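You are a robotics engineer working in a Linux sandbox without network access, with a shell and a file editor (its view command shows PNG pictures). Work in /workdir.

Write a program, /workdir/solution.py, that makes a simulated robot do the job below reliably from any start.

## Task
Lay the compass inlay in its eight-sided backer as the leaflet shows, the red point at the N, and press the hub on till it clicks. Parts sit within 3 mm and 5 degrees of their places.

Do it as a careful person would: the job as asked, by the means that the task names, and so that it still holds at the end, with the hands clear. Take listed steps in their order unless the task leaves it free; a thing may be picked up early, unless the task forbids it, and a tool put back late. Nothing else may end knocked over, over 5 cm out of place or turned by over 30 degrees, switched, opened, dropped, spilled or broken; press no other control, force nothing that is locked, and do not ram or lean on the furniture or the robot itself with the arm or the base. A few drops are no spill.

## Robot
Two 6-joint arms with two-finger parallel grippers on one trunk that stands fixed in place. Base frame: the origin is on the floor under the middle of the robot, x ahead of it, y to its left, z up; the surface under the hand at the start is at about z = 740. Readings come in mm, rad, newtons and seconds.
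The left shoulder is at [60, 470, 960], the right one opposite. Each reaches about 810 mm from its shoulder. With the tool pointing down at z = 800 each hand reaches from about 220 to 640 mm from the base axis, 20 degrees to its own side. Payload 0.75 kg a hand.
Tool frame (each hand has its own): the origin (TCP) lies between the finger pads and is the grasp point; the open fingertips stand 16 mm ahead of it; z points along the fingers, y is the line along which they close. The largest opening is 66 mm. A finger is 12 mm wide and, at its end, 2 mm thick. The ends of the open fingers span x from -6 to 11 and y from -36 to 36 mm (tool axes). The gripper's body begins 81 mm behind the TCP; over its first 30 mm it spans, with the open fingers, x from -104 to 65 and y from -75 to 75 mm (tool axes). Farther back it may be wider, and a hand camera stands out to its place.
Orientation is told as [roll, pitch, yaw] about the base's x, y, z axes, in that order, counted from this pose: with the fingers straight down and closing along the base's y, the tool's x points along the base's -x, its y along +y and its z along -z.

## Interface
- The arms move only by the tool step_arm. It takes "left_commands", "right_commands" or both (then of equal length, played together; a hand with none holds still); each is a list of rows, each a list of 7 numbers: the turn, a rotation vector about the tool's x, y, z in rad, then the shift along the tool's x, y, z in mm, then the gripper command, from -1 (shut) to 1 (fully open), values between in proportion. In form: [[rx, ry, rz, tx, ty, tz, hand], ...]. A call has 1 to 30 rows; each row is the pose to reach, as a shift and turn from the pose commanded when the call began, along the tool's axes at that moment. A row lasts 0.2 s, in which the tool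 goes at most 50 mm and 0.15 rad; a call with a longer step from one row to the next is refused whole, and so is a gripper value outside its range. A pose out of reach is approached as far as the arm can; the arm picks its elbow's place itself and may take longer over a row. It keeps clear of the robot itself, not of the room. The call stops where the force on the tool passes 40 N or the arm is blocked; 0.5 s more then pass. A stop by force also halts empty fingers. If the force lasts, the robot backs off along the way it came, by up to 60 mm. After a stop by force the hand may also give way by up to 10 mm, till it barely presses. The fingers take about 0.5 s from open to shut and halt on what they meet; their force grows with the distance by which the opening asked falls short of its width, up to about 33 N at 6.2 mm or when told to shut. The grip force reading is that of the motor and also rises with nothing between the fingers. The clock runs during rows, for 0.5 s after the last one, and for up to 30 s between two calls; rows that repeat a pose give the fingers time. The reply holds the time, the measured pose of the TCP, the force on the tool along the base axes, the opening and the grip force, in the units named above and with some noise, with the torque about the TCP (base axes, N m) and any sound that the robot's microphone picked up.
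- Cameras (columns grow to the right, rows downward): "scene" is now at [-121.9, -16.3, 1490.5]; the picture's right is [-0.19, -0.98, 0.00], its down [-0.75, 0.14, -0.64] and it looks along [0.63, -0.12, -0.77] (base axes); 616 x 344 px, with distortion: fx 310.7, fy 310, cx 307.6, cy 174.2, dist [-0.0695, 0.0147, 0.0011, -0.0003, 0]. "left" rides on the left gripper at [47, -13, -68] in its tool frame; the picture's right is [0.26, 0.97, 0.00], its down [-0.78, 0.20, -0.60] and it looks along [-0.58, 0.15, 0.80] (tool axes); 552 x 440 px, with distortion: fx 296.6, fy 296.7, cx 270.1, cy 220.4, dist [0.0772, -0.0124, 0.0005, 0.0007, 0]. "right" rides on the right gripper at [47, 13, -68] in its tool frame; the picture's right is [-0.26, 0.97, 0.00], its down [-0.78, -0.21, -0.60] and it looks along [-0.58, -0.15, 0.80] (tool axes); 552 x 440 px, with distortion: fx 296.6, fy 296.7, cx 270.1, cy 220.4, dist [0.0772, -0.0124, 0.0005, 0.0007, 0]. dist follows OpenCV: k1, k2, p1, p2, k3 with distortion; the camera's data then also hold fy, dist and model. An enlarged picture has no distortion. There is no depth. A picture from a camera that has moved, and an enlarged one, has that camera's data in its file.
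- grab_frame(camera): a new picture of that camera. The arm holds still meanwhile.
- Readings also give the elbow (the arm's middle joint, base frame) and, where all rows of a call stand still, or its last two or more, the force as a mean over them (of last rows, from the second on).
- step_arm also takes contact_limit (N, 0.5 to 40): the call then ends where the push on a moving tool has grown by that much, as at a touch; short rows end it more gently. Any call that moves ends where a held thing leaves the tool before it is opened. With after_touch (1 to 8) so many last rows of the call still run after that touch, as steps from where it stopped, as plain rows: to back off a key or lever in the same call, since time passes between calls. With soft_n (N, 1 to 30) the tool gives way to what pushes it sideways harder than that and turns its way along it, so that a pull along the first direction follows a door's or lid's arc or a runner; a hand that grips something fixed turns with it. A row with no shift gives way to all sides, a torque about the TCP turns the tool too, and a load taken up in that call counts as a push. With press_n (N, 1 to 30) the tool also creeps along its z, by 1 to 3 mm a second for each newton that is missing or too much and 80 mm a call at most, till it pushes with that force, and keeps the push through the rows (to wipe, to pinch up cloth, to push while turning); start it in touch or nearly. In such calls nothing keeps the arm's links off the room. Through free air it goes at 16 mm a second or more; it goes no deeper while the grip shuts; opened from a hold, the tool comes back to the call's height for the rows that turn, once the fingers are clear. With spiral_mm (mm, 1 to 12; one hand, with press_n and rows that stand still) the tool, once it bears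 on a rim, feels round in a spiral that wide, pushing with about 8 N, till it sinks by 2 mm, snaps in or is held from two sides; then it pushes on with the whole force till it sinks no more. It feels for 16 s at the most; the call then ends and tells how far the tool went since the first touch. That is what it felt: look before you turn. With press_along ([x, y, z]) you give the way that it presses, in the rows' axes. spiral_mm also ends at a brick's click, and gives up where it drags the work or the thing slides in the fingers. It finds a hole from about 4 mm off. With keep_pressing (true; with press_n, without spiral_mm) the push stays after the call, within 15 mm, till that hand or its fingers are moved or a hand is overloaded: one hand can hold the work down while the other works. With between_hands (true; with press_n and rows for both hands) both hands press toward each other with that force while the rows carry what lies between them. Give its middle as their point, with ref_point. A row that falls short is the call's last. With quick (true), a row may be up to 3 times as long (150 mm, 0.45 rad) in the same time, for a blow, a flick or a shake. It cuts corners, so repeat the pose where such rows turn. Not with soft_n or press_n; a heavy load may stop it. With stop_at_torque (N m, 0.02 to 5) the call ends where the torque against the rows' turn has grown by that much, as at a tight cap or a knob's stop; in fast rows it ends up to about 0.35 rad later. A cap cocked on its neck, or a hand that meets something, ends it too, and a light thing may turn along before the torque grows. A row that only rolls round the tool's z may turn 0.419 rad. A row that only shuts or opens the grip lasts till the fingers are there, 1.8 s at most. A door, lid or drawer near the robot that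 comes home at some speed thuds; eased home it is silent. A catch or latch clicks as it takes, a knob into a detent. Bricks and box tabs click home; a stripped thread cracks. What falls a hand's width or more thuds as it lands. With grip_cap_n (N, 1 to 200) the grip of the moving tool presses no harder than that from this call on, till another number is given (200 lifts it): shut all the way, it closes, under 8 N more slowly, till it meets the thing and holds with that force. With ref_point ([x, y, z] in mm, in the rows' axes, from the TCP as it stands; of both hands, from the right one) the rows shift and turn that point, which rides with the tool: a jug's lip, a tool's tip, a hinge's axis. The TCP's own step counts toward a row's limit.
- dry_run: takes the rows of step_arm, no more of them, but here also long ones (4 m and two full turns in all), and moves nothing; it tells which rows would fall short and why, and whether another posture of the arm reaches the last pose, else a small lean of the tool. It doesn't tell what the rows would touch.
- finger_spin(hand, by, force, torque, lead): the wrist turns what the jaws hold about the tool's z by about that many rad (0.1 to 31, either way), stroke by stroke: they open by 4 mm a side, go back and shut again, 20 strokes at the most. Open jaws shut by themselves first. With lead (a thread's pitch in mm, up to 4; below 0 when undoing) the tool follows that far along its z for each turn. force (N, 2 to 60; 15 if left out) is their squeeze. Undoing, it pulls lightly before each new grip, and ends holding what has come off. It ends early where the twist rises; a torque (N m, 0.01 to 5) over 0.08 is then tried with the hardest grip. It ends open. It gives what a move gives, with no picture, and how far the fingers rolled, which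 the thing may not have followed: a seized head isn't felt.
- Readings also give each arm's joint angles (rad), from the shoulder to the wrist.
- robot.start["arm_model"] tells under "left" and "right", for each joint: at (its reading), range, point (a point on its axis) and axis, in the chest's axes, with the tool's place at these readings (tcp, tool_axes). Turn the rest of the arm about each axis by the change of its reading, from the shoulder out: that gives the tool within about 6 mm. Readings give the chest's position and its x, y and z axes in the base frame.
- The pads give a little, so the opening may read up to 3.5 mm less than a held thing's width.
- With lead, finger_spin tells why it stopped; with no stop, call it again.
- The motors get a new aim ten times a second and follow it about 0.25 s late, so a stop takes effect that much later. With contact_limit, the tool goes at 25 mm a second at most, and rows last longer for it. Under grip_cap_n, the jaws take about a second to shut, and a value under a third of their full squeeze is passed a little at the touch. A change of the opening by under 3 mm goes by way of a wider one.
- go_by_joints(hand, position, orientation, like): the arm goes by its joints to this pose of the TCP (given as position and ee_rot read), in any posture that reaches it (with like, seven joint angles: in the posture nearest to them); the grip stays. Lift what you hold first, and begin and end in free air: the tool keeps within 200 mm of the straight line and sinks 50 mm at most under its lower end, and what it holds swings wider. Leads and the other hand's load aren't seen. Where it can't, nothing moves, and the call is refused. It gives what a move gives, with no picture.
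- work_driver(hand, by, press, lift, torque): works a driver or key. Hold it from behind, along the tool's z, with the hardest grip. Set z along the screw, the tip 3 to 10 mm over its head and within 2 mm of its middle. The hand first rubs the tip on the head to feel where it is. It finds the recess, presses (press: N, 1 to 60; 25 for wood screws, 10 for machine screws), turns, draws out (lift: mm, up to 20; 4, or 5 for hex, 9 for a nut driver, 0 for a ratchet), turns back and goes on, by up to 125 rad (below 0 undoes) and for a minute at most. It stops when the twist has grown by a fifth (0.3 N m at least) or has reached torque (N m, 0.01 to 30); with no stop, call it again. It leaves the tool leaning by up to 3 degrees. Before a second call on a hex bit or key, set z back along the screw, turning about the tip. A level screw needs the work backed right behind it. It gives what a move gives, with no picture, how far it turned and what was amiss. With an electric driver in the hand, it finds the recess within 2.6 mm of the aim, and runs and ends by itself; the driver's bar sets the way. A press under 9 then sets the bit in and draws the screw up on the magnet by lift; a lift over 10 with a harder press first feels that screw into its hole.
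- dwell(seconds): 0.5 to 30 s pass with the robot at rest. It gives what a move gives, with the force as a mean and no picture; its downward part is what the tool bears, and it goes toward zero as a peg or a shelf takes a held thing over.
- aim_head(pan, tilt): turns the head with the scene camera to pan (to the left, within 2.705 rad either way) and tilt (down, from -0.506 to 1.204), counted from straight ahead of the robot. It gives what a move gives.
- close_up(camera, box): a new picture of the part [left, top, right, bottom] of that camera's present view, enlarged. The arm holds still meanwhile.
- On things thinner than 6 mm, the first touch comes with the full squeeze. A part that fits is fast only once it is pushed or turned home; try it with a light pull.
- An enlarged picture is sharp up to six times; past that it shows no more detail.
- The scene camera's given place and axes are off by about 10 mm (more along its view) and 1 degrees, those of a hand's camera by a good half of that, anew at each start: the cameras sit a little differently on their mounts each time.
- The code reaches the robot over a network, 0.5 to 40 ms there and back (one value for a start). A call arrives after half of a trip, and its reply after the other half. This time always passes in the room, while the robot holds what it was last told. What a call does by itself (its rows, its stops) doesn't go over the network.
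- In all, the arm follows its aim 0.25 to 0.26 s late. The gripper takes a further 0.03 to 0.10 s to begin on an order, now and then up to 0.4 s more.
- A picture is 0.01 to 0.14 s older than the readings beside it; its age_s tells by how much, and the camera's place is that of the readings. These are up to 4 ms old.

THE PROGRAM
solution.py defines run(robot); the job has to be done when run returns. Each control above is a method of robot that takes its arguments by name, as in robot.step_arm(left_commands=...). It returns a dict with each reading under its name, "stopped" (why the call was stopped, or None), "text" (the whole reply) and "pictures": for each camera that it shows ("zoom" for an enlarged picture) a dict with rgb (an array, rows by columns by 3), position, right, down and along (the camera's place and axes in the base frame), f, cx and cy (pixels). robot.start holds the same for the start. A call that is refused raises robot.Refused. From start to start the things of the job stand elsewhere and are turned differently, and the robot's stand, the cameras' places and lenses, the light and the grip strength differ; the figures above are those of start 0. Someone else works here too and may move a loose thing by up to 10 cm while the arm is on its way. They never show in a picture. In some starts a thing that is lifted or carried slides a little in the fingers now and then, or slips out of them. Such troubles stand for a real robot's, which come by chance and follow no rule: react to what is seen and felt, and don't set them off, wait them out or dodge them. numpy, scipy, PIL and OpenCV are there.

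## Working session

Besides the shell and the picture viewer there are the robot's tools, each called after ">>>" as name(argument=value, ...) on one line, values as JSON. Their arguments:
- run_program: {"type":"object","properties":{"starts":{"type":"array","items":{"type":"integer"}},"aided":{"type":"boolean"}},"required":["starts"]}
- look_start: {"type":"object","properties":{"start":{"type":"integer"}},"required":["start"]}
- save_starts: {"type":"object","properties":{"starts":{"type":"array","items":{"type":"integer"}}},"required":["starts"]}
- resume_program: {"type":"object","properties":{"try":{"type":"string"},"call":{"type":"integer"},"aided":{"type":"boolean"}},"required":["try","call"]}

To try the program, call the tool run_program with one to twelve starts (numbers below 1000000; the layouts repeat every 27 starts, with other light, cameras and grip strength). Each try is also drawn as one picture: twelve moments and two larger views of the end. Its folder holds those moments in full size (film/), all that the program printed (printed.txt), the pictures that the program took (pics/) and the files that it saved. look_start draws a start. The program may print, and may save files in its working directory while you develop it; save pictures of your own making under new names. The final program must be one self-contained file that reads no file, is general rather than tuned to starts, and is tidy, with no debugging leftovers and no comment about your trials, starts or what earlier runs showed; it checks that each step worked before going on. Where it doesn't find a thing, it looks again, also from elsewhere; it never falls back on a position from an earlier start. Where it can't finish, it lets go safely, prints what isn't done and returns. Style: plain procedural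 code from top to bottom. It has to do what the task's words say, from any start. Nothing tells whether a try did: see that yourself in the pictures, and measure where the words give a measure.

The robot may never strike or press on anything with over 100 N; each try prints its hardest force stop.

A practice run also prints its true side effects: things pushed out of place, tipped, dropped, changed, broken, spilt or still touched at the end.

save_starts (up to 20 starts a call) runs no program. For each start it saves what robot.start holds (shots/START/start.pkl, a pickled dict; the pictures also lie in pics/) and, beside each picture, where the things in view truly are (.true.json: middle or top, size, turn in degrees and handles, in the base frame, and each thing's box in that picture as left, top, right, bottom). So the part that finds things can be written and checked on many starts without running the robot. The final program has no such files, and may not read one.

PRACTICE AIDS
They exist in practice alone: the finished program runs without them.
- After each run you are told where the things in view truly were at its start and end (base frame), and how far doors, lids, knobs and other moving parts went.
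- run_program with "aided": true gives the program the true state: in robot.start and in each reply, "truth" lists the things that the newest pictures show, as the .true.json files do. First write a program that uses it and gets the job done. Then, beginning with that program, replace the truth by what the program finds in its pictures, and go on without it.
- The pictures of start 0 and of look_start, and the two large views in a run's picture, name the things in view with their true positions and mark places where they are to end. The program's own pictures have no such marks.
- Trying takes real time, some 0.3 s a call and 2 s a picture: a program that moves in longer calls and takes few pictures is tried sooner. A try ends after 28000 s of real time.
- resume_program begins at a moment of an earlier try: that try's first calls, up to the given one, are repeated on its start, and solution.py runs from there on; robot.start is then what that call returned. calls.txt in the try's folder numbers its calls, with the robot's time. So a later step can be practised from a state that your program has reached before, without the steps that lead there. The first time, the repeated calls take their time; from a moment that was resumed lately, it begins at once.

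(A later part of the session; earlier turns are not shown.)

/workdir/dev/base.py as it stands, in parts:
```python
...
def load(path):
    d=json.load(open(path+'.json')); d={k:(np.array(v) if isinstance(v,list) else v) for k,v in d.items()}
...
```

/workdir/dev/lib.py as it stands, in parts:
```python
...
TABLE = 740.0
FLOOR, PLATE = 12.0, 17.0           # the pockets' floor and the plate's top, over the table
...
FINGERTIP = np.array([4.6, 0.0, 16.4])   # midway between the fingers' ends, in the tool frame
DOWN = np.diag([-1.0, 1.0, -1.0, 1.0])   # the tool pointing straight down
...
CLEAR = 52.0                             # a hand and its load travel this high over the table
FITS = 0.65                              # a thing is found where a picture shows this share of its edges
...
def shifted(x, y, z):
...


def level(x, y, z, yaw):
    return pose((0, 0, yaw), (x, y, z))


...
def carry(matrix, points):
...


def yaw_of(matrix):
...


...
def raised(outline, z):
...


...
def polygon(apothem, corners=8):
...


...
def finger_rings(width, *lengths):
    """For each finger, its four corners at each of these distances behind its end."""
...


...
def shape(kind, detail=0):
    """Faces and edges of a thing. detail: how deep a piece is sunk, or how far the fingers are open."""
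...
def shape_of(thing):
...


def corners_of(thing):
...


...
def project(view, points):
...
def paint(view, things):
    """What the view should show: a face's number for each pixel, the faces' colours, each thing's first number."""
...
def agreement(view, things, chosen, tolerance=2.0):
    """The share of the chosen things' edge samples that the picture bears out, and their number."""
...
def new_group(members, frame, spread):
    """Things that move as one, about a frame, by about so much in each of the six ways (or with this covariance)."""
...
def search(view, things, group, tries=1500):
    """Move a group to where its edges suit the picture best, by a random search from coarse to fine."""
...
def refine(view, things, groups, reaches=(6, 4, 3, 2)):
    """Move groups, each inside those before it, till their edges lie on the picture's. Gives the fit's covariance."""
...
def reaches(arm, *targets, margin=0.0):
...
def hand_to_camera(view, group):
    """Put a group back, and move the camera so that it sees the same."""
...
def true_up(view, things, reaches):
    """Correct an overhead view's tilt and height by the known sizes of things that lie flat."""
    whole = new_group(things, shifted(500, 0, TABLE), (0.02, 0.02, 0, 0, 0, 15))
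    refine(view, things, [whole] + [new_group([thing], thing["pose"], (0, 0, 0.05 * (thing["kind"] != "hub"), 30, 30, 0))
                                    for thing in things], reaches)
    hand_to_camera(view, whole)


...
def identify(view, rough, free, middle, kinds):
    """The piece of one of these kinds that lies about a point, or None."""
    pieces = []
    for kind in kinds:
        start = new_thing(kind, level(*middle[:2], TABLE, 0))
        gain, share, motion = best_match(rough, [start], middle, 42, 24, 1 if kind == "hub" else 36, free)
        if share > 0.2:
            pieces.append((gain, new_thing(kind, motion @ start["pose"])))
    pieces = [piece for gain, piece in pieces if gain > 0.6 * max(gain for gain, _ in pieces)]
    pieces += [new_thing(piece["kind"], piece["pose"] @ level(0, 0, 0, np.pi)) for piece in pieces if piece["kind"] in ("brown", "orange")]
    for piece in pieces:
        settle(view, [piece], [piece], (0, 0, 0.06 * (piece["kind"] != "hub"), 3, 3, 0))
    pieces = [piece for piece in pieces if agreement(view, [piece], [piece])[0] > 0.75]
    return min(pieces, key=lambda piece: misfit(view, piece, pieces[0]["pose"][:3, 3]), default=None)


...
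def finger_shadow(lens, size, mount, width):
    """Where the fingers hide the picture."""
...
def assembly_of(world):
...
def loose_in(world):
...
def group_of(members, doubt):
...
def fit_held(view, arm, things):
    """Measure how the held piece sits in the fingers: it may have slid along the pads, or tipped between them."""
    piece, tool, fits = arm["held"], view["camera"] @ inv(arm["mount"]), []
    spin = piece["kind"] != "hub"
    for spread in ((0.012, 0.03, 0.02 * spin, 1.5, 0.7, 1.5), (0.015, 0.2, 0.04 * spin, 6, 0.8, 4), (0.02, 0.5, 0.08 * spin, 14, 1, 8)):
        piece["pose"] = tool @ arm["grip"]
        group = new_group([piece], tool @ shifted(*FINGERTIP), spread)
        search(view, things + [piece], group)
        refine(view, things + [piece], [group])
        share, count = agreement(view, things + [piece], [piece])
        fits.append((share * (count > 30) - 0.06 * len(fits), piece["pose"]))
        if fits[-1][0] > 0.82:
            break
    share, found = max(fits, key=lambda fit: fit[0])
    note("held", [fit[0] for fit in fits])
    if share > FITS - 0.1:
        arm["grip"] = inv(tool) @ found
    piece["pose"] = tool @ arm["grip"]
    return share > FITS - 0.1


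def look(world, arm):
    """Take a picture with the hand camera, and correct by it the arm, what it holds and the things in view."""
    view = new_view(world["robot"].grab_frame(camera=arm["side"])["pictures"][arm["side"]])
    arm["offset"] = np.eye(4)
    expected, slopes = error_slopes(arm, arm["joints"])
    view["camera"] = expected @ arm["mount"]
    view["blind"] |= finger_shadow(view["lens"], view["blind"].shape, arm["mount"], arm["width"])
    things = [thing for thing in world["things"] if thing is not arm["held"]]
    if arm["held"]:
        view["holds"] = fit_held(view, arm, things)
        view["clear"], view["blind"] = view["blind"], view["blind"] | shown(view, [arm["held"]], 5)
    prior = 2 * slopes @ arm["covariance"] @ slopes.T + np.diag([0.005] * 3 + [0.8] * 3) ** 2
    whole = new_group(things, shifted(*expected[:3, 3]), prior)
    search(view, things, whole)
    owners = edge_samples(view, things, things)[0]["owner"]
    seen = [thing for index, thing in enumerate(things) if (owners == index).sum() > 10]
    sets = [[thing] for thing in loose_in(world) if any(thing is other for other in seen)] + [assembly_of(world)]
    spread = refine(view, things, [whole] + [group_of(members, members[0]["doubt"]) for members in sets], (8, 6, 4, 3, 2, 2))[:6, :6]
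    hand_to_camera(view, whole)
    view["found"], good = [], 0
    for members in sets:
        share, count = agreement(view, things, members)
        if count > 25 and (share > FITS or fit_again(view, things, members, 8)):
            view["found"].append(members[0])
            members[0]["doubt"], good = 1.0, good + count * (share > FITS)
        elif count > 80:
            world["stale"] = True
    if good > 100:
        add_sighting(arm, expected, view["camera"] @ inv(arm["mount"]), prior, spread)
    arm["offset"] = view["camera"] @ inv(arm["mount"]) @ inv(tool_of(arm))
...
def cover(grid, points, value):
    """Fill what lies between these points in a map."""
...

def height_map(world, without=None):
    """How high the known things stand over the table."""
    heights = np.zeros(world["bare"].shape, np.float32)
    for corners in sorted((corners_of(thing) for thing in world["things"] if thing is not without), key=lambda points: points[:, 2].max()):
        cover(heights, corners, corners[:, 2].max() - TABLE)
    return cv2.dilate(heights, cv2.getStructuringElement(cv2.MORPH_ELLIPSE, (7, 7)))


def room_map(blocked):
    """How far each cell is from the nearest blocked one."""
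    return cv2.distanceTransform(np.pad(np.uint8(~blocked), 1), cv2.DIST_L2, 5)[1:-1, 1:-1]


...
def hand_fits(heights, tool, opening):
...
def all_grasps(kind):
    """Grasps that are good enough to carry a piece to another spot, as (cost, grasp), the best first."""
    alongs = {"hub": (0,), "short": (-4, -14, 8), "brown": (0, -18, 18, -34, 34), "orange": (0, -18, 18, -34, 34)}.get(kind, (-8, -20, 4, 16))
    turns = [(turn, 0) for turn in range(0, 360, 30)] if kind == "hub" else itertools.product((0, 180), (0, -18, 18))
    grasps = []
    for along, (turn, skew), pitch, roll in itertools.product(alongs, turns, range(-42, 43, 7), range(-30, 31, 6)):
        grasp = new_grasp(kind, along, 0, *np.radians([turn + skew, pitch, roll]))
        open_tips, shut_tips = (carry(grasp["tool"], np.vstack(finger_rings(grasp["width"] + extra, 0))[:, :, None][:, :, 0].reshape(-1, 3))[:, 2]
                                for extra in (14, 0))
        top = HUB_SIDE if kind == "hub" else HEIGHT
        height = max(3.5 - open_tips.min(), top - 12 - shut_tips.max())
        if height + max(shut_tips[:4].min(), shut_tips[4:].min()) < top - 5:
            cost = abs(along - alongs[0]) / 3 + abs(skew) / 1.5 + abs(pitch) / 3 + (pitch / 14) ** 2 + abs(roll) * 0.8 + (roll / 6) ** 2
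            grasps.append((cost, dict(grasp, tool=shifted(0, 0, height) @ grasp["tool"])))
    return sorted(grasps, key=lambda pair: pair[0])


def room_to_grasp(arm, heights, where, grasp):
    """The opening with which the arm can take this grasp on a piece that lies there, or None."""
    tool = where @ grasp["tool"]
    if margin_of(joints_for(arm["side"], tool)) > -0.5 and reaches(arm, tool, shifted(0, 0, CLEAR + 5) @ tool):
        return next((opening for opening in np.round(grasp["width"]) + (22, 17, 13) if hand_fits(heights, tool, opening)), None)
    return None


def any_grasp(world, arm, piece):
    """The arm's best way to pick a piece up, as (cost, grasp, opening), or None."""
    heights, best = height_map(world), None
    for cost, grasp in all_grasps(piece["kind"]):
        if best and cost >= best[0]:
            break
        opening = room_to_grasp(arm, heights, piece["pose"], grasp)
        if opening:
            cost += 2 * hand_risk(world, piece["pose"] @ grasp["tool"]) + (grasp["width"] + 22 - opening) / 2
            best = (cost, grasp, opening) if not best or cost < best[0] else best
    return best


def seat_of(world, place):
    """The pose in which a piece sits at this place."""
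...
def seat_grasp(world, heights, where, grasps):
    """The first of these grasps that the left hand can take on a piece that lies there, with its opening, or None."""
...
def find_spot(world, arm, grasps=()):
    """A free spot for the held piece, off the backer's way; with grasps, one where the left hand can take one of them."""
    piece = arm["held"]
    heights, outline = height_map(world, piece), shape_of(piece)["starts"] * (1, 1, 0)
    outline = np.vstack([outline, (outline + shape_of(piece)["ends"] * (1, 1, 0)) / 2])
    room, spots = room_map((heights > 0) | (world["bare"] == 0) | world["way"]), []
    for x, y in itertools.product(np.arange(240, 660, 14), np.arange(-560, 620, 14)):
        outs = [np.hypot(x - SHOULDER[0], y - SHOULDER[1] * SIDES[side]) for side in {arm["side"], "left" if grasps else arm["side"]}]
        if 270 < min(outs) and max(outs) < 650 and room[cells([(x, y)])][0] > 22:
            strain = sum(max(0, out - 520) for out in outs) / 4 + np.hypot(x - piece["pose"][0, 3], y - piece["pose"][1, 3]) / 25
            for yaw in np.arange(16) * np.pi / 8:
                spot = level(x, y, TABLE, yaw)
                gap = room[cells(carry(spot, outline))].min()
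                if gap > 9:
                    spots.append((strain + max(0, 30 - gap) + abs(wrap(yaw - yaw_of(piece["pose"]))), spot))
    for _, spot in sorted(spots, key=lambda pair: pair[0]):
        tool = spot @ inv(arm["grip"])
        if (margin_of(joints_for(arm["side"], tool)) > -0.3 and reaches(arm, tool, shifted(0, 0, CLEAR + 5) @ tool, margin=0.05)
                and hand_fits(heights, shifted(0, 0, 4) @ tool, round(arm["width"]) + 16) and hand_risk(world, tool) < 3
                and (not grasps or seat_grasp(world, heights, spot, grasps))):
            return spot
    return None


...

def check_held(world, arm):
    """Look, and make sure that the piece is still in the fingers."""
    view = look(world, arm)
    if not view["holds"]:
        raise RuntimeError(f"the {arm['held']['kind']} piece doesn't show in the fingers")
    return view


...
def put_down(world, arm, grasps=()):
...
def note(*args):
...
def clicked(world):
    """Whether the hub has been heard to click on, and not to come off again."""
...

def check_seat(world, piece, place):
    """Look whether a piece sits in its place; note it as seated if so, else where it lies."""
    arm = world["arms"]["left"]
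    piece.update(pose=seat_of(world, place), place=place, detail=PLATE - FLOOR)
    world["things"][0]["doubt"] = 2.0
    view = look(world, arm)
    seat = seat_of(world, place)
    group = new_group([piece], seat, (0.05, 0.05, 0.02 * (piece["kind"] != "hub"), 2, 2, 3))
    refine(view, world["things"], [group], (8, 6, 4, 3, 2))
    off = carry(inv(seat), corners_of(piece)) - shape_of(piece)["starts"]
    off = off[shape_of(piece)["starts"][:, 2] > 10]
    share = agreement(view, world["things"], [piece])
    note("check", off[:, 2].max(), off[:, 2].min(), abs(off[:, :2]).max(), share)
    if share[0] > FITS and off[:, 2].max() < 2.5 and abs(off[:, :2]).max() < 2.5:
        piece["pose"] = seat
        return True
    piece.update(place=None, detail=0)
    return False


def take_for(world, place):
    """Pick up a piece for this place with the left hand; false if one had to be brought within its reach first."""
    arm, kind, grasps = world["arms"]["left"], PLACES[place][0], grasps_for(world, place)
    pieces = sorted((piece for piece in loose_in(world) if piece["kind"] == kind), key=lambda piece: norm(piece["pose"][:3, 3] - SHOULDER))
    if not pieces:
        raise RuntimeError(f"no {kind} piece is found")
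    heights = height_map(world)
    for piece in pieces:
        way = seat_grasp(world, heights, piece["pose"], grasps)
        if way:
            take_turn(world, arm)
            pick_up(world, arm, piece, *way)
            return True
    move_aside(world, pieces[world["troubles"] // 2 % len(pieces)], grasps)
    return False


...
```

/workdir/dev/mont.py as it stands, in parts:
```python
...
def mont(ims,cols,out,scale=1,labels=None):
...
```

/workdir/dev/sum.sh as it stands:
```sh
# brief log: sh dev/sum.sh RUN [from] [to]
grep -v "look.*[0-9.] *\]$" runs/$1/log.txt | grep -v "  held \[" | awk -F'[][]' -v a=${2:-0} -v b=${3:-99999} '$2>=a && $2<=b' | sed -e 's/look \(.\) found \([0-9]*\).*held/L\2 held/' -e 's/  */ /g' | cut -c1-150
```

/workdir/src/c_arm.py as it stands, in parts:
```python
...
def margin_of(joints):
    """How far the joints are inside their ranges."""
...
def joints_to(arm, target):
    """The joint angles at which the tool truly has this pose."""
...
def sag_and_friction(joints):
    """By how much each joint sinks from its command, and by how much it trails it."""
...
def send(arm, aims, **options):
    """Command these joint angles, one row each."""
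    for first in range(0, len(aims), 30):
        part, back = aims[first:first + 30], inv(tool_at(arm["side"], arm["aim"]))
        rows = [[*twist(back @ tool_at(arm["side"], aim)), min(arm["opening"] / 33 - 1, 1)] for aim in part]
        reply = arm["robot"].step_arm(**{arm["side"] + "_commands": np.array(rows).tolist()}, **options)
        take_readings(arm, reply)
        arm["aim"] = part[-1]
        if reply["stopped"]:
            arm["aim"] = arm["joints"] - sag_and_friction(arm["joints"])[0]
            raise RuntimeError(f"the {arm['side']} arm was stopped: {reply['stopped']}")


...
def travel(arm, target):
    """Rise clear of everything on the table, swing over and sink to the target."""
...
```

```bash
cd /workdir; grep -n -B6 -A6 "left the tool" runs/018_start2/log.txt | cut -c1-170 | head -30; grep -h check runs/018_start*/log.txt | grep -v checkpoint | awk '{printf "%s/%s/%s  ",$3,$4,$5}'; cat > dev/t1.py <<'E'
import sys,pickle;sys.path.insert(0,'/workdir/dev')
from lib import *
import collections
np.set_printoptions(suppress=True,precision=2,linewidth=200)
n,w=pickle.load(open('/workdir/runs/018_start2/ck/11.pkl','rb'));arm=w['arms']['right']
p=[t for t in loose_in(w) if t['kind']=='brown'][0];print(p['pose'][:3,3],np.degrees(yaw_of(p['pose'])))
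H=height_map(w);C=collections.Counter()
for cost,g in all_grasps('brown'):
    tool=p['pose']@g['tool']
    r=reaches(arm,tool),reaches(arm,shifted(0,0,CLEAR+5)@tool),[hand_fits(H,tool,o) for o in (54,49,45)]
    C[str(r)]+=1
print(C)
print(sorted({tuple(np.degrees(np.arcsin(g['tool'][2,:2])).round().astype(int).tolist()) for c,g in all_grasps('brown')}))
E
python3 dev/t1.py
```

```text
85-[177]   look l found 4 stale off [-0. -0. -0.] [-0.1 -0.6 -0.2]
86-[177]   check -0.66 -1.6 0.83 [  0.8 371. ]
87-[177] == checkpoint 2 351s
88-[189] survey 18 backer [400 180   0  -2] missing [] 363s
89-[189] pick l long [538 396  -1  -4] lean [0. 0.] at [-8.   0.  11.6] open 52.0
90-[191]   look l found 4  off [ 0. -0. -0.] [ 0.7 -0.3  0. ]
91:[194] REPLY step_arm stopped in row 7 (left hand): the held thing left the tool; the commanded pose is now the measured one ['stopped in row 7 (left hand): the held th
92:[194] !! TROUBLE the left arm was stopped: stopped in row 7 (left hand): the held thing left the tool; the commanded pose is now the measured one
93-[209] survey 18 backer [400 180   0  -2] missing [] 386s
94-[209] pick l long [525 387   0  12] lean [0. 0.] at [-8.   0.  11.6] open 47.0
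95-[211]   look l found 4  off [-0. -0. -0.] [ 0.2 -0.1  0.1]
96-[214]   w 28.9 of 30.1
97-[217]   held [0.9]
98-[217]   look l found 1  off [-0.2  0.1  0. ] [ 0.4  0.2 -0.4] held True w 26.7 chg [-0.6 -1.3  0.1 -3.9  0.  -0.4]
0.7/-1.11/0.97  2.23/-1.73/0.69  0.47/-1.29/0.19  2.95/-2.08/1.4  0.1/-0.64/0.53  -0.4/-1.08/0.24  0.05/-1.52/0.6  0.68/-1.37/0.83  0.33/-1.05/0.46  1.39/-0.19/0.5  0.34/-1.31/0.52  1.59/-0.98/0.11  0.35/-0.71/0.74  0.22/-0.28/0.77  0.47/-0.84/1.02  0.39/-0.02/0.29  1.08/0.83/2.4  3.63/0.57/3.36  3.7/0.64/3.59  3.49/1.17/3.54  4.32/0.8/0.7  3.63/0.27/3.65  3.04/1.37/3.03  3.37/1.1/3.53  3.6/0.95/3.61  3.32/0.9/3.14  3.66/0.84/3.44  0.14/-0.82/0.66  -0.66/-1.6/0.83  -0.46/-0.95/0.17  0.58/-1.64/0.82  0.18/-0.82/0.37  1.81/-0.05/0.55  0.17/-1.19/0.67  1.64/-0.9/0.22  0.19/-0.4/0.71  2.33/-1.85/1.73  0.25/-0.36/0.74  [ 712.19 -397.43  738.32] -7.8986378351725115
Counter({'(False, False, [np.False_, np.False_, np.False_])': 2068, '(True, True, [np.False_, np.False_, np.False_])': 287, '(False, False, [np.True_, np.True_, np.True_])': 148, '(False, False, [np.True_, np.True_, np.False_])': 137, '(False, True, [np.False_, np.False_, np.False_])': 122, '(False, False, [np.True_, np.False_, np.False_])': 45, '(False, False, [np.False_, np.True_, np.False_])': 16, '(False, False, [np.False_, np.False_, np.True_])': 14, '(False, False, [np.False_, np.True_, np.True_])': 13})
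[(-42, -18), (-42, -13), (-42, -9), (-42, -4), (-42, 0), (-42, 4), (-42, 9), (-42, 13), (-42, 18), (-35, -15), (-35, -10), (-35, -5), (-35, 0), (-35, 5), (-35, 10), (-35, 15), (-28, -16), (-28, -11), (-28, -5), (-28, 0), (-28, 5), (-28, 11), (-28, 16), (-21, -17), (-21, -11), (-21, -6), (-21, 0), (-21, 6), (-21, 11), (-21, 17), (-14, -17), (-14, -12), (-14, -6), (-14, 0), (-14, 6), (-14, 12), (-14, 17), (-7, -18), (-7, -12), (-7, -6), (-7, 0), (-7, 6), (-7, 12), (-7, 18), (0, -18), (0, -12), (0, -6), (0, 0), (0, 6), (0, 12), (0, 18), (7, -18), (7, -12), (7, -6), (7, 0), (7, 6), (7, 12), (7, 18), (14, -17), (14, -12), (14, -6), (14, 0), (14, 6), (14, 12), (14, 17), (21, -17), (21, -11), (21, -6), (21, 0), (21, 6), (21, 11), (21, 17), (28, -16), (28, -11), (28, -5), (28, 0), (28, 5), (28, 11), (28, 16), (35, -15), (35, -10), (35, -5), (35, 0), (35, 5), (35, 10), (35, 15), (42, -18), (42, -13), (42, -9), (42, -4), (42, 0), (42, 4), (42, 9), (42, 13), (42, 18)]
```

```bash
cd /workdir; python3 dev/mont.py 3 0.8 runs/018_start1/dbg/{0403,0436,0463}.jpg runs/018_start0/dbg/{0200,0151}.jpg runs/018_start2/dbg/0393_s.jpg
```

```text
(no output)
```

View /workdir/pics/a.png

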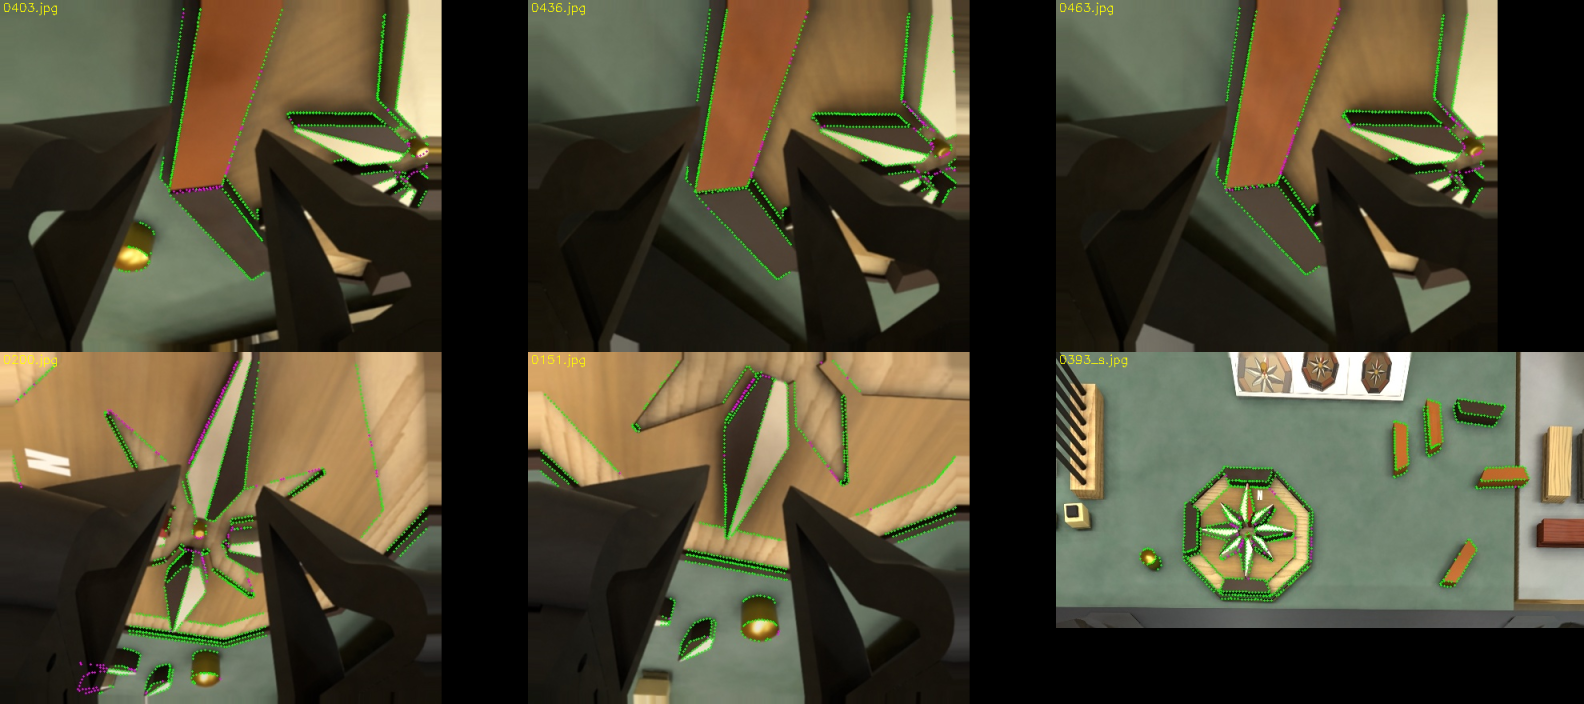

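```bash
cd /workdir; python3 - <<'E'
s=open('src/e_hand.py').read()
old=s[s.index('    search(view, things, whole)\n    owners'):s.index('    hand_to_camera(view, whole)\n    view["found"]')]
new='''    groups = [group_of(members, members[0]["doubt"]) for members in [[thing] for thing in loose_in(world) if thing is not arm["held"]] + [assembly_of(world)]]
    search(view, things, whole)
    groups = [group for group in groups if "backer" in [thing["kind"] for thing in group["members"]] or in_view(view, group["members"][0])]
    spread = refine(view, things, [whole] + groups, (8, 6, 4, 3, 2, 2))[:6, :6]
'''
s=s.replace(old,new).replace("    for members in sets:\n","    for members in (group[\"members\"] for group in groups):\n")
s=s.replace('''def look(world, arm):''','''def in_view(view, thing):
    at = project(view, corners_of(thing))
    return ((at > 0) & (at < view["blind"].shape[::-1])).all(1).any()


def look(world, arm):''')
s=s.replace('''(0.02, 0.5, 0.08 * spin, 14, 1, 8)):''','''(0.02, 0.5, 0.08 * spin, 14, 1, 8),
                   (0.25, 0.1, 0.25 * spin, 3, 3, 3)):''')
open('src/e_hand.py','w').write(s)

s=open('src/f_world.py').read()
a=s.index('def height_map');b=s.index('def room_map')
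s=s[:a]+'''def height_map(world, wanted=None):
    """How high the things on the table stand, with a margin round the loose ones other than the wanted one."""
    heights, held = np.zeros(world["bare"].shape, np.float32), [arm["held"] for arm in world["arms"].values()]
    for thing in sorted(world["things"], key=lambda thing: corners_of(thing)[:, 2].max()):
        if not any(thing is other for other in held):
            corners, margin = corners_of(thing), 0.5 if thing is wanted or thing["place"] is not None else 3
            cover(heights, np.vstack([corners + step for step in raised(polygon(margin), 0)]), corners[:, 2].max() - TABLE)
    return heights


'''+s[b:]
open('src/f_world.py','w').write(s)

s=open('src/g_handling.py').read()
s=s.replace('+ (22, 17, 13) if','+ (22, 17, 13, 9, 7) if').replace('heights, best = height_map(world), None','heights, best = height_map(world, piece), None')
s=s.replace('heights, outline = height_map(world, piece), ','heights, outline = height_map(world), ')
s=s.replace('''        open_tips, shut_tips = (carry(grasp["tool"], np.vstack(finger_rings(grasp["width"] + extra, 0))[:, :, None][:, :, 0].reshape(-1, 3))[:, 2]
                                for extra in (14, 0))''','''        open_tips, shut_tips = (carry(grasp["tool"], np.reshape(finger_rings(grasp["width"] + extra, 0), (8, 3)))[:, 2] for extra in (14, 0))''')
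s=s.replace('''    check_held(world, arm)
    put_down(world, arm, grasps)''','''    look(world, arm)
    put_down(world, arm, grasps)''')
open('src/g_handling.py','w').write(s)

s=open('src/c_arm.py').read()
s=s.replace('''arm["aim"] = arm["joints"] - sag_and_friction(arm["joints"])[0]
            raise RuntimeError(f"the {arm['side']} arm was stopped: {reply['stopped']}")''','''arm["aim"] = arm["joints"]
            raise RuntimeError(reply["stopped"])''')
open('src/c_arm.py','w').write(s)

s=open('src/h_job.py').read()
a=s.index('def check_seat');b=s.index('def take_for')
s=s[:a]+'''def check_seat(world, piece, place):
    """Look from the side whether a piece is down in its place; note it as seated if so, else where it lies."""
    arm, border = world["arms"]["left"], piece["kind"] in ("brown", "orange")
    piece.update(pose=seat_of(world, place), place=place, detail=PLATE - FLOOR)
    world["things"][0]["doubt"], arm["opening"] = 2.0, 66.0
    sides = [piece["pose"] @ level(0, 0, 62, turn + (not border) * np.pi / 2) @ shifted(-26, 0, 0) @ DOWN @ shifted(*-FINGERTIP) for turn in (0, np.pi)]
    travel(arm, max(sides, key=lambda tool: min(margin_of(joints_to(arm, tool)), 0.1) - 0.01 * abs(joints_to(arm, tool) - arm["joints"]).max()))
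    view = look(world, arm)
    seat = piece["pose"] = seat_of(world, place)
    group = new_group([piece], seat, (0.05, 0.05, 0, 0 if border else 1, border, 3))
    refine(view, world["things"], [group], (9, 6, 4, 3, 2))
    rise, share = (corners_of(piece) - carry(seat, shape_of(piece)["starts"]))[:, 2], agreement(view, world["things"], [piece])
    note("check", rise.max(), rise.min(), group["moved"][3:5], share)
    if (share[0] > FITS and rise.max() < 2.4) or (piece["kind"] == "hub" and clicked(world)):
        piece["pose"] = seat
        return True
    piece.update(place=None, detail=0)
    return False


'''+s[b:]
s=s.replace('''    heights = height_map(world)
    for piece in pieces:
        way = seat_grasp(world, heights, piece["pose"], grasps)''','''    for piece in pieces:
        way = seat_grasp(world, height_map(world, piece), piece["pose"], grasps)''')
open('src/h_job.py','w').write(s)
E
sh dev/mk.sh main0; python3 - <<'E'
import sys,pickle;sys.path.insert(0,'/workdir/dev')
from lib import *
np.set_printoptions(suppress=True,precision=2,linewidth=200)
n,w=pickle.load(open('/workdir/runs/018_start1/ck/13.pkl','rb'));arm=w['arms']['left']
import time;t=time.time();H=height_map(w);print(time.time()-t)
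ims=[]
for place in (0,5,8,12):
  for turn in (0,np.pi):
    border=place>=8
    tool=seat_of(w,place)@ level(0, 0, 62, turn + (not border) * np.pi / 2) @ shifted(-26, 0, 0) @ DOWN @ shifted(*-FINGERTIP)
    print(place,turn,margin_of(joints_to(arm,tool)))
    v={'lens':np.array([[296,0,270],[0,296,220],[0,0,1.]]),'blind':np.zeros((440,552),bool),'camera':tool@arm['mount']}
    l,c,_=paint(v,w['things']);im=c[l].astype(np.uint8)[:,:,::-1].copy();im[finger_shadow(v['lens'],(440,552),arm['mount'],66)]=0
    cv2.circle(im,tuple(project(v,carry(seat_of(w,place),(0,0,21))).astype(int)),6,(255,0,0),-1);ims.append(im)
from mont import mont;mont(ims,4,'/workdir/pics/a.png',0.5)
E
```

```text
0.01108860969543457
0 0 0.49379895326255063
0 3.141592653589793 0.5813823495902113
5 0 0.5797411118690357
5 3.141592653589793 0.581108639448505
8 0 0.4152641792615783
8 3.141592653589793 0.2519486233396413
12 0 0.6292658821033088
12 3.141592653589793 0.5866977476833335
```

View /workdir/pics/a.png

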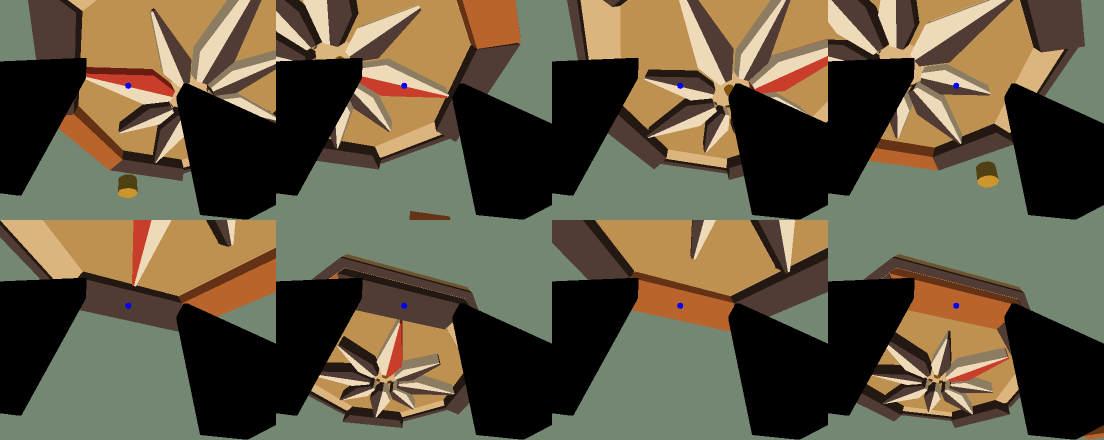

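>>> run_program(starts=[0,2,3,5])

```text
start 0: the program ran to its end; ended at 1113 s after 510 calls; force stops 0; side effects: rose border5 is still touched; picture: runs/019_start0/film.png
truly, at the start (base frame, mm): north point middle [675.0, 211.0, 751.0], turned -83.0 degrees; long point middle [564.0, 268.0, 751.0], turned -93.0 degrees; long point middle [745.0, 279.0, 751.0], turned -95.0 degrees; long point middle [560.0, 447.0, 751.0], turned -107.0 degrees; short point middle [456.0, 222.0, 751.0], turned -113.0 degrees; short point middle [507.0, 319.0, 751.0], turned 92.0 degrees; short point middle [350.0, 299.0, 751.0], turned -4.0 degrees; short point middle [456.0, 415.0, 751.0], turned -94.0 degrees; brown border piece middle [455.0, -208.0, 751.0], turned 167.0 degrees; orange border piece middle [715.0, -280.0, 751.0], turned -2.0 degrees; brown border piece middle [492.0, -368.0, 751.0], turned -1.0 degrees; orange border piece middle [639.0, -431.0, 751.0], turned 31.0 degrees; brown border piece middle [405.0, -283.0, 751.0], turned 11.0 degrees; orange border piece middle [654.0, -202.0, 751.0], turned -8.0 degrees; brown border piece middle [657.0, -342.0, 751.0], turned 3.0 degrees; orange border piece middle [336.0, -387.0, 751.0], turned -161.0 degrees
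truly, at the end (base frame, mm): north point middle [457.0, 176.0, 763.0], turned -90.0 degrees; long point middle [324.0, 176.0, 763.0], turned 90.0 degrees; long point middle [391.0, 109.0, 763.0], turned -180.0 degrees; long point middle [390.0, 243.0, 763.0], turned 0.0 degrees; short point middle [430.0, 136.0, 763.0], turned -135.0 degrees; short point middle [352.0, 215.0, 763.0], turned 45.0 degrees; short point middle [430.0, 216.0, 763.0], turned -45.0 degrees; short point middle [350.0, 137.0, 763.0], turned 136.0 degrees; brown border piece middle [525.0, 176.0, 763.0], turned -90.0 degrees; orange border piece middle [715.0, -280.0, 751.0], turned -2.0 degrees; brown border piece middle [257.0, 175.0, 763.0], turned 90.0 degrees; orange border piece middle [639.0, -431.0, 751.0], turned 31.0 degrees; brown border piece middle [390.0, 311.0, 763.0], turned 0.0 degrees; orange border piece middle [300.0, -38.0, 794.0], turned -23.0 degrees; brown border piece middle [391.0, 42.0, 763.0], turned -180.0 degrees; orange border piece middle [336.0, -387.0, 751.0], turned -161.0 degrees
Trouble: something lies on the spot
Trouble: something lies on the spot
Trouble: something lies on the spot
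Trouble: something lies on the spot
Trouble: something lies on the spot
Trouble: something lies on the spot
Trouble: something lies on the spot
Trouble: something lies on the spot
Trouble: something lies on the spot
Trouble: something lies on the spot
py", line 1433, in run
    make_safe(world)
    ~~~~~~~~~^^^^^^^
  File "solution.py", line 1410, in make_safe
    put_down(world, arm)
    ~~~~~~~~^^^^^^^^^^^^
  File "solution.py", line 1145, in put_down
    raise RuntimeError("something lies on the spot")
RuntimeError: something lies on the spot

start 2: the program ran to its end; ended at 744 s after 310 calls; force stops 0; side effects: none; picture: runs/019_start2/film.png
truly, at the start (base frame, mm): north point middle [625.0, 220.0, 751.0], turned -78.0 degrees; long point middle [585.0, 282.0, 751.0], turned -92.0 degrees; long point middle [724.0, 310.0, 751.0], turned -63.0 degrees; long point middle [530.0, 404.0, 751.0], turned -94.0 degrees; short point middle [506.0, 190.0, 751.0], turned -86.0 degrees; short point middle [414.0, 294.0, 751.0], turned 174.0 degrees; short point middle [486.0, 282.0, 751.0], turned -111.0 degrees; short point middle [330.0, 317.0, 751.0], turned -59.0 degrees; brown border piece middle [316.0, -49.0, 751.0], turned -86.0 degrees; orange border piece middle [669.0, -275.0, 751.0], turned 5.0 degrees; brown border piece middle [508.0, -269.0, 751.0], turned -5.0 degrees; orange border piece middle [546.0, -449.0, 751.0], turned 93.0 degrees; brown border piece middle [289.0, -219.0, 751.0], turned 112.0 degrees; orange border piece middle [614.0, -191.0, 751.0], turned 2.0 degrees; brown border piece middle [706.0, -388.0, 751.0], turned -97.0 degrees; orange border piece middle [325.0, -343.0, 751.0], turned -31.0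 degrees
truly, at the end (base frame, mm): north point middle [461.0, 186.0, 763.0], turned -91.0 degrees; long point middle [395.0, 255.0, 763.0], turned -1.0 degrees; long point middle [524.0, 322.0, 752.0], turned 126.0 degrees; long point middle [326.0, 189.0, 763.0], turned 89.0 degrees; short point middle [537.0, 472.0, 751.0], turned -90.0 degrees; short point middle [455.0, 484.0, 751.0], turned -180.0 degrees; short point middle [561.0, 343.0, 751.0], turned -121.0 degrees; short point middle [414.0, 414.0, 751.0], turned -90.0 degrees; brown border piece middle [290.0, -36.0, 751.0], turned -45.0 degrees; orange border piece middle [669.0, -275.0, 751.0], turned 5.0 degrees; brown border piece middle [508.0, -269.0, 751.0], turned -5.0 degrees; orange border piece middle [546.0, -449.0, 751.0], turned 93.0 degrees; brown border piece middle [289.0, -219.0, 751.0], turned 112.0 degrees; orange border piece middle [614.0, -191.0, 751.0], turned 2.0 degrees; brown border piece middle [706.0, -388.0, 751.0], turned -97.0 degrees; orange border piece middle [325.0, -343.0, 751.0], turned -31.0 degrees
Trouble: stopped in row 10 (left hand): the held thing left the tool; the commanded pose is now the measured one
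Trouble: no long piece is found
Trouble: no long piece is found
Trouble: no long piece is found
Trouble: no long piece is found
Trouble: no long piece is found
Trouble: no long piece is found
Trouble: no long piece is found
Trouble: no long piece is found
Trouble: no long piece is found
Not done: ['long', 'short', 'short', 'short', 'short', 'brown', 'brown', 'brown', 'brown', 'orange', 'orange', 'orange', 'orange', 'hub']

start 3: the program ran to its end; ended at 380 s after 158 calls; force stops 2, the hardest at 50 N; side effects: baluster block was pushed out of place; rail lens1 was pushed out of place; rose point0 is still touched; picture: runs/019_start3/film.png
truly, at the start (base frame, mm): north point middle [624.0, 158.0, 751.0], turned -84.0 degrees; long point middle [654.0, 224.0, 751.0], turned -95.0 degrees; long point middle [561.0, 291.0, 751.0], turned 87.0 degrees; long point middle [551.0, 428.0, 751.0], turned 121.0 degrees; short point middle [503.0, 171.0, 751.0], turned -90.0 degrees; short point middle [399.0, 142.0, 751.0], turned -88.0 degrees; short point middle [387.0, 278.0, 751.0], turned 119.0 degrees; short point middle [460.0, 332.0, 751.0], turned 14.0 degrees; brown border piece middle [560.0, -249.0, 751.0], turned 179.0 degrees; orange border piece middle [743.0, -300.0, 751.0], turned -4.0 degrees; brown border piece middle [322.0, -268.0, 751.0], turned 141.0 degrees; orange border piece middle [649.0, -457.0, 751.0], turned 6.0 degrees; brown border piece middle [677.0, -533.0, 751.0], turned -158.0 degrees; orange border piece middle [550.0, -315.0, 751.0], turned 179.0 degrees; brown border piece middle [720.0, -361.0, 751.0], turned 5.0 degrees; orange border piece middle [429.0, -437.0, 751.0], turned 5.0 degrees
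truly, at the end (base frame, mm): north point middle [308.0, 579.0, 818.0], turned 135.0 degrees; long point middle [654.0, 224.0, 751.0], turned -95.0 degrees; long point middle [358.0, 512.0, 751.0], turned 67.0 degrees; long point middle [551.0, 428.0, 751.0], turned 121.0 degrees; short point middle [329.0, 443.0, 751.0], turned -68.0 degrees; short point middle [553.0, 358.0, 751.0], turned -90.0 degrees; short point middle [385.0, 414.0, 751.0], turned 113.0 degrees; short point middle [456.0, 456.0, 751.0], turned 22.0 degrees; brown border piece middle [560.0, -249.0, 751.0], turned 179.0 degrees; orange border piece middle [743.0, -300.0, 751.0], turned -4.0 degrees; brown border piece middle [322.0, -268.0, 751.0], turned 141.0 degrees; orange border piece middle [649.0, -457.0, 751.0], turned 6.0 degrees; brown border piece middle [677.0, -533.0, 751.0], turned -158.0 degrees; orange border piece middle [550.0, -315.0, 751.0], turned 179.0 degrees; brown border piece middle [720.0, -361.0, 751.0], turned 5.0 degrees; orange border piece middle [429.0, -437.0, 751.0], turned 5.0 degrees
Trouble: stopped in row 6 (left hand): the force on the tool passed its limit at 49 N (the readings are from after the stop); the commanded pose is now the measured one
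Trouble: stopped in row 4 (left hand): the force on the tool passed its limit at 50 N (the readings are from after the stop); the commanded pose is now the measured one
Trouble: there is no free spot for the north piece
Trouble: there is no free spot for the north piece
Trouble: there is no free spot for the north piece
Trouble: there is no free spot for the north piece
Trouble: there is no free spot for the north piece
Trouble: there is no free spot for the north piece
Trouble: there is no free spot for the north piece
Trouble: there is no free spot for the north piece
d)
    ~~~~~~~~~^^^^^^^
  File "solution.py", line 1410, in make_safe
    put_down(world, arm)
    ~~~~~~~~^^^^^^^^^^^^
  File "solution.py", line 1139, in put_down
    raise RuntimeError(f"there is no free spot for the {piece['kind']} piece")
RuntimeError: there is no free spot for the north piece

start 5: the program ran to its end; ended at 741 s after 320 calls; force stops 1, the hardest at 40 N; side effects: baluster block tipped; rail baluster0 tipped; rail baluster1 tipped; rail baluster2 tipped; rail baluster3 tipped; rail baluster4 tipped; picture: runs/019_start5/film.png
truly, at the start (base frame, mm): north point middle [577.0, 169.0, 751.0], turned -84.0 degrees; long point middle [668.0, 238.0, 751.0], turned -113.0 degrees; long point middle [599.0, 371.0, 751.0], turned 58.0 degrees; long point middle [750.0, 358.0, 751.0], turned 171.0 degrees; short point middle [422.0, 141.0, 751.0], turned -95.0 degrees; short point middle [414.0, 218.0, 751.0], turned -86.0 degrees; short point middle [438.0, 295.0, 751.0], turned -79.0 degrees; short point middle [400.0, 368.0, 751.0], turned 61.0 degrees; brown border piece middle [468.0, -257.0, 751.0], turned 10.0 degrees; orange border piece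 middle [689.0, -351.0, 751.0], turned 14.0 degrees; brown border piece middle [472.0, -395.0, 751.0], turned 1.0 degrees; orange border piece middle [647.0, -532.0, 751.0], turned -174.0 degrees; brown border piece middle [416.0, -324.0, 751.0], turned -6.0 degrees; orange border piece middle [741.0, -250.0, 751.0], turned -3.0 degrees; brown border piece middle [640.0, -445.0, 751.0], turned -26.0 degrees; orange border piece middle [499.0, -478.0, 751.0], turned -2.0 degrees
truly, at the end (base frame, mm): north point middle [459.0, 232.0, 763.0], turned -95.0 degrees; long point middle [324.0, 244.0, 763.0], turned 85.0 degrees; long point middle [397.0, 305.0, 763.0], turned -5.0 degrees; long point middle [750.0, 358.0, 751.0], turned 171.0 degrees; short point middle [343.0, 548.0, 751.0], turned -113.0 degrees; short point middle [554.0, 304.0, 751.0], turned -153.0 degrees; short point middle [444.0, 464.0, 751.0], turned -114.0 degrees; short point middle [343.0, 491.0, 751.0], turned 68.0 degrees; brown border piece middle [468.0, -257.0, 751.0], turned 10.0 degrees; orange border piece middle [689.0, -351.0, 751.0], turned 14.0 degrees; brown border piece middle [472.0, -395.0, 751.0], turned 1.0 degrees; orange border piece middle [647.0, -532.0, 751.0], turned -174.0 degrees; brown border piece middle [416.0, -324.0, 751.0], turned -6.0 degrees; orange border piece middle [741.0, -250.0, 751.0], turned -3.0 degrees; brown border piece middle [640.0, -445.0, 751.0], turned -26.0 degrees; orange border piece middle [499.0, -478.0, 751.0], turned -2.0 degrees
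Trouble: stopped in row 1 (left hand): the force on the tool passed its limit at 40 N (the readings are from after the stop); the commanded pose is now the measured one
Trouble: no hand can take the long piece
Trouble: no hand can take the long piece
Trouble: no hand can take the long piece
Trouble: no hand can take the long piece
Trouble: no hand can take the long piece
Trouble: no hand can take the long piece
Trouble: no hand can take the long piece
Trouble: no hand can take the long piece
Trouble: no hand can take the long piece
Trouble: no hand can take the long piece
Not done: ['long', 'short', 'short', 'short', 'short', 'brown', 'brown', 'brown', 'brown', 'orange', 'orange', 'orange', 'orange', 'hub']
```

```bash
cd /workdir; sh dev/sum.sh 019_start3 100 140; echo; sh dev/sum.sh 019_start5 150 200 | head -24; echo; sh dev/sum.sh 019_start0 440 480; echo; sh dev/sum.sh 019_start2 180 215;  grep -h "  check" runs/019_start*/log.txt | awk '{printf "%s/%s  ",$3,$4}'
```

```text
[105] pick l north [633 151 0 6] lean [14. 0.] at [-8. 0. 8.3] open 52.0
[112] w 30.0 of 30.1
[113] put [324. 574.] -135.0
[116] REPLY step_arm stopped in row 6 (left hand): the force on the tool passed its limit at 49 N (the readings are from after the stop); the commande
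[116] !! TROUBLE stopped in row 6 (left hand): the force on the tool passed its limit at 49 N (the readings are from after the stop); the commanded po
[117] REPLY step_arm None ['stops so far: 1, the hardest at 49 N']
[118] REPLY step_arm None ['stops so far: 1, the hardest at 49 N']
[119] REPLY go_by_joints None ['stops so far: 1, the hardest at 49 N']
[120] put [324. 574.] -135.0
[121] REPLY step_arm None ['stops so far: 1, the hardest at 49 N']
[122] REPLY step_arm stopped in row 4 (left hand): the force on the tool passed its limit at 50 N (the readings are from after the stop); the commande
[122] !! TROUBLE stopped in row 4 (left hand): the force on the tool passed its limit at 50 N (the readings are from after the stop); the commanded po
[123] REPLY step_arm None ['stops so far: 2, the hardest at 50 N']
[124] REPLY step_arm None ['stops so far: 2, the hardest at 50 N']
[125] REPLY go_by_joints None ['stops so far: 2, the hardest at 50 N']
[126] !! TROUBLE there is no free spot for the north piece
[127] REPLY step_arm None ['stops so far: 2, the hardest at 50 N']
[128] REPLY step_arm None ['stops so far: 2, the hardest at 50 N']
[129] REPLY go_by_joints None ['stops so far: 2, the hardest at 50 N']
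[130] !! TROUBLE there is no free spot for the north piece
[131] REPLY step_arm None ['stops so far: 2, the hardest at 50 N']
[132] REPLY step_arm None ['stops so far: 2, the hardest at 50 N']
[133] REPLY go_by_joints None ['stops so far: 2, the hardest at 50 N']
[134] !! TROUBLE there is no free spot for the north piece
[135] REPLY step_arm None ['stops so far: 2, the hardest at 50 N']
[136] REPLY step_arm None ['stops so far: 2, the hardest at 50 N']
[137] REPLY go_by_joints None ['stops so far: 2, the hardest at 50 N']
[138] !! TROUBLE there is no free spot for the north piece
[139] REPLY step_arm None ['stops so far: 2, the hardest at 50 N']
[140] REPLY step_arm None ['stops so far: 2, the hardest at 50 N']

[150] REPLY step_arm None ['stops so far: 1, the hardest at 40 N']
[150] drawn 7.3 [ -9. -66.9 0.2] [ 7. 86.4 0. ]
[151] REPLY step_arm None ['stops so far: 1, the hardest at 40 N']
[151] eased 7.3 [ -9.1 -73.6 0. ]
[152] REPLY step_arm None ['stops so far: 1, the hardest at 40 N']
[153] REPLY step_arm None ['stops so far: 1, the hardest at 40 N']
[153] slid [391 229 0 -3]
[154] REPLY step_arm None ['stops so far: 1, the hardest at 40 N']
[155] REPLY step_arm None ['stops so far: 1, the hardest at 40 N']
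[156] REPLY go_by_joints None ['stops so far: 1, the hardest at 40 N']
[165] survey 17 backer [385 237 0 -5] missing ['short'] 410s
[165] pick l north [578 434 0 -22] lean [7. 0.] at [-8. 0. 9.] open 52.0
[166] REPLY step_arm None ['stops so far: 1, the hardest at 40 N']
[167] REPLY step_arm None ['stops so far: 1, the hardest at 40 N']
[169] REPLY step_arm None ['stops so far: 1, the hardest at 40 N']
[170] REPLY step_arm None ['stops so far: 1, the hardest at 40 N']
[171] REPLY step_arm None ['stops so far: 1, the hardest at 40 N']
[171] w 28.1 of 30.1
[172] put [590. 434.] -22.5
[173] REPLY step_arm None ['stops so far: 1, the hardest at 40 N']
[174] REPLY step_arm None ['stops so far: 1, the hardest at 40 N']
[175] REPLY step_arm None ['stops so far: 1, the hardest at 40 N']
[176] REPLY step_arm None ['stops so far: 1, the hardest at 40 N']
[176] pick l north [591 431 0 -23] lean [0. 0.] at [-8. 0. 11.6] open 52.0

[441] survey 18 backer [397 185 0 1] missing [] 972s
[441] pick r orange [ 666 -188 0 83] lean [28. 0.] at [0. 0. 7.2] open 54.0
[447] w 31.0 of 31.8
[448] put [310. -14.] 67.5
[449] REPLY step_arm None ["right hand out of reach, approached as far as the arm can: row 26 (row 26: the arm would meet the robot's body; short by 5
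[450] REPLY step_arm None ["right hand out of reach, approached as far as the arm can: row 3 (row 3: the arm would meet the robot's body; short by 4.0
[450] !! TROUBLE something lies on the spot
[454] put [310. -28.] 67.5
[455] REPLY step_arm None ["right hand out of reach, approached as far as the arm can: row 7 (row 7: the arm would meet the robot's body; short by 6.0
[456] REPLY step_arm None ["right hand out of reach, approached as far as the arm can: row 3 (row 3: the arm would meet the robot's body; short by 5.0
[456] !! TROUBLE something lies on the spot
[460] put [310. -28.] 67.5
[461] REPLY step_arm None ["right hand out of reach, approached as far as the arm can: row 7 (row 7: the arm would meet the robot's body; short by 6.0
[462] REPLY step_arm None ["right hand out of reach, approached as far as the arm can: row 3 (row 3: the arm would meet the robot's body; short by 5.0
[462] !! TROUBLE something lies on the spot
[466] put [310. -28.] 67.5
[467] REPLY step_arm None ["right hand out of reach, approached as far as the arm can: row 7 (row 7: the arm would meet the robot's body; short by 7.0
[468] REPLY step_arm None ["right hand out of reach, approached as far as the arm can: row 3 (row 3: the arm would meet the robot's body; short by 4.0
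[468] !! TROUBLE something lies on the spot
[472] put [310. -28.] 67.5
[473] REPLY step_arm None ["right hand out of reach, approached as far as the arm can: row 7 (row 7: the arm would meet the robot's body; short by 6.0
[474] REPLY step_arm None ["right hand out of reach, approached as far as the arm can: row 3 (row 3: the arm would meet the robot's body; short by 4.0
[474] !! TROUBLE something lies on the spot
[478] put [310. -28.] 67.5
[479] REPLY step_arm None ["right hand out of reach, approached as far as the arm can: row 7 (row 7: the arm would meet the robot's body; short by 7.0
[480] REPLY step_arm None ["right hand out of reach, approached as far as the arm can: row 3 (row 3: the arm would meet the robot's body; short by 4.0
[480] !! TROUBLE something lies on the spot

[190] survey 18 backer [400 181 0 -2] missing [] 414s
[190] pick l long [538 396 0 -4] lean [0. 0.] at [-8. 0. 11.6] open 52.0
[195] w 28.5 of 30.1
[199] over [-0. 5.7 -0. -5.9 -0.8 12.2] F [0.4, -0.8, 1.4]
[200] in [-0.1 0.1 -0.1 0.6 0.3 -1.5] F [-5.9, 5.9, 13.5]
[204] check -0.53 -1.31 [ 0.2 -0. ] [ 1. 390.]
[204] == checkpoint 3 449s
[204] pick l long [731 300 0 26] lean [28. 5.3] at [-8. 0. 8.1] open 52.0
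[210] w 30.4 of 30.1
[211] put [576. 392.] -22.5
-0.17/-0.59  -0.09/-0.4  -0.51/-1.41  -0.31/-0.7  -0.03/-0.86  -0.16/-0.23  0.18/-0.91  -0.17/-0.52  0.03/-0.51  -0.27/-1.07  -0.88/-2.15  0.4/-2.0  -0.19/-0.61  -0.04/-0.4  -0.53/-1.31  -0.26/-0.91  -0.14/-0.45  -0.57/-1.5  
```

```bash
cd /workdir; ls runs/019_start3/dbg/*_s.jpg runs/019_start5/dbg/*_s.jpg | head -5; python3 dev/mont.py 2 1 runs/019_start3/dbg/0012_s.jpg runs/019_start5/dbg/0012_s.jpg $(ls runs/019_start3/film/* | sed -n '10p;12p') $(ls runs/019_start2/dbg/*_s.jpg | tail -1) $(ls runs/019_start5/dbg/*_s.jpg | tail -1)
```

```text
runs/019_start3/dbg/0012_s.jpg
runs/019_start5/dbg/0012_s.jpg
runs/019_start5/dbg/0111_s.jpg
runs/019_start5/dbg/0165_s.jpg
runs/019_start5/dbg/0239_s.jpg
```

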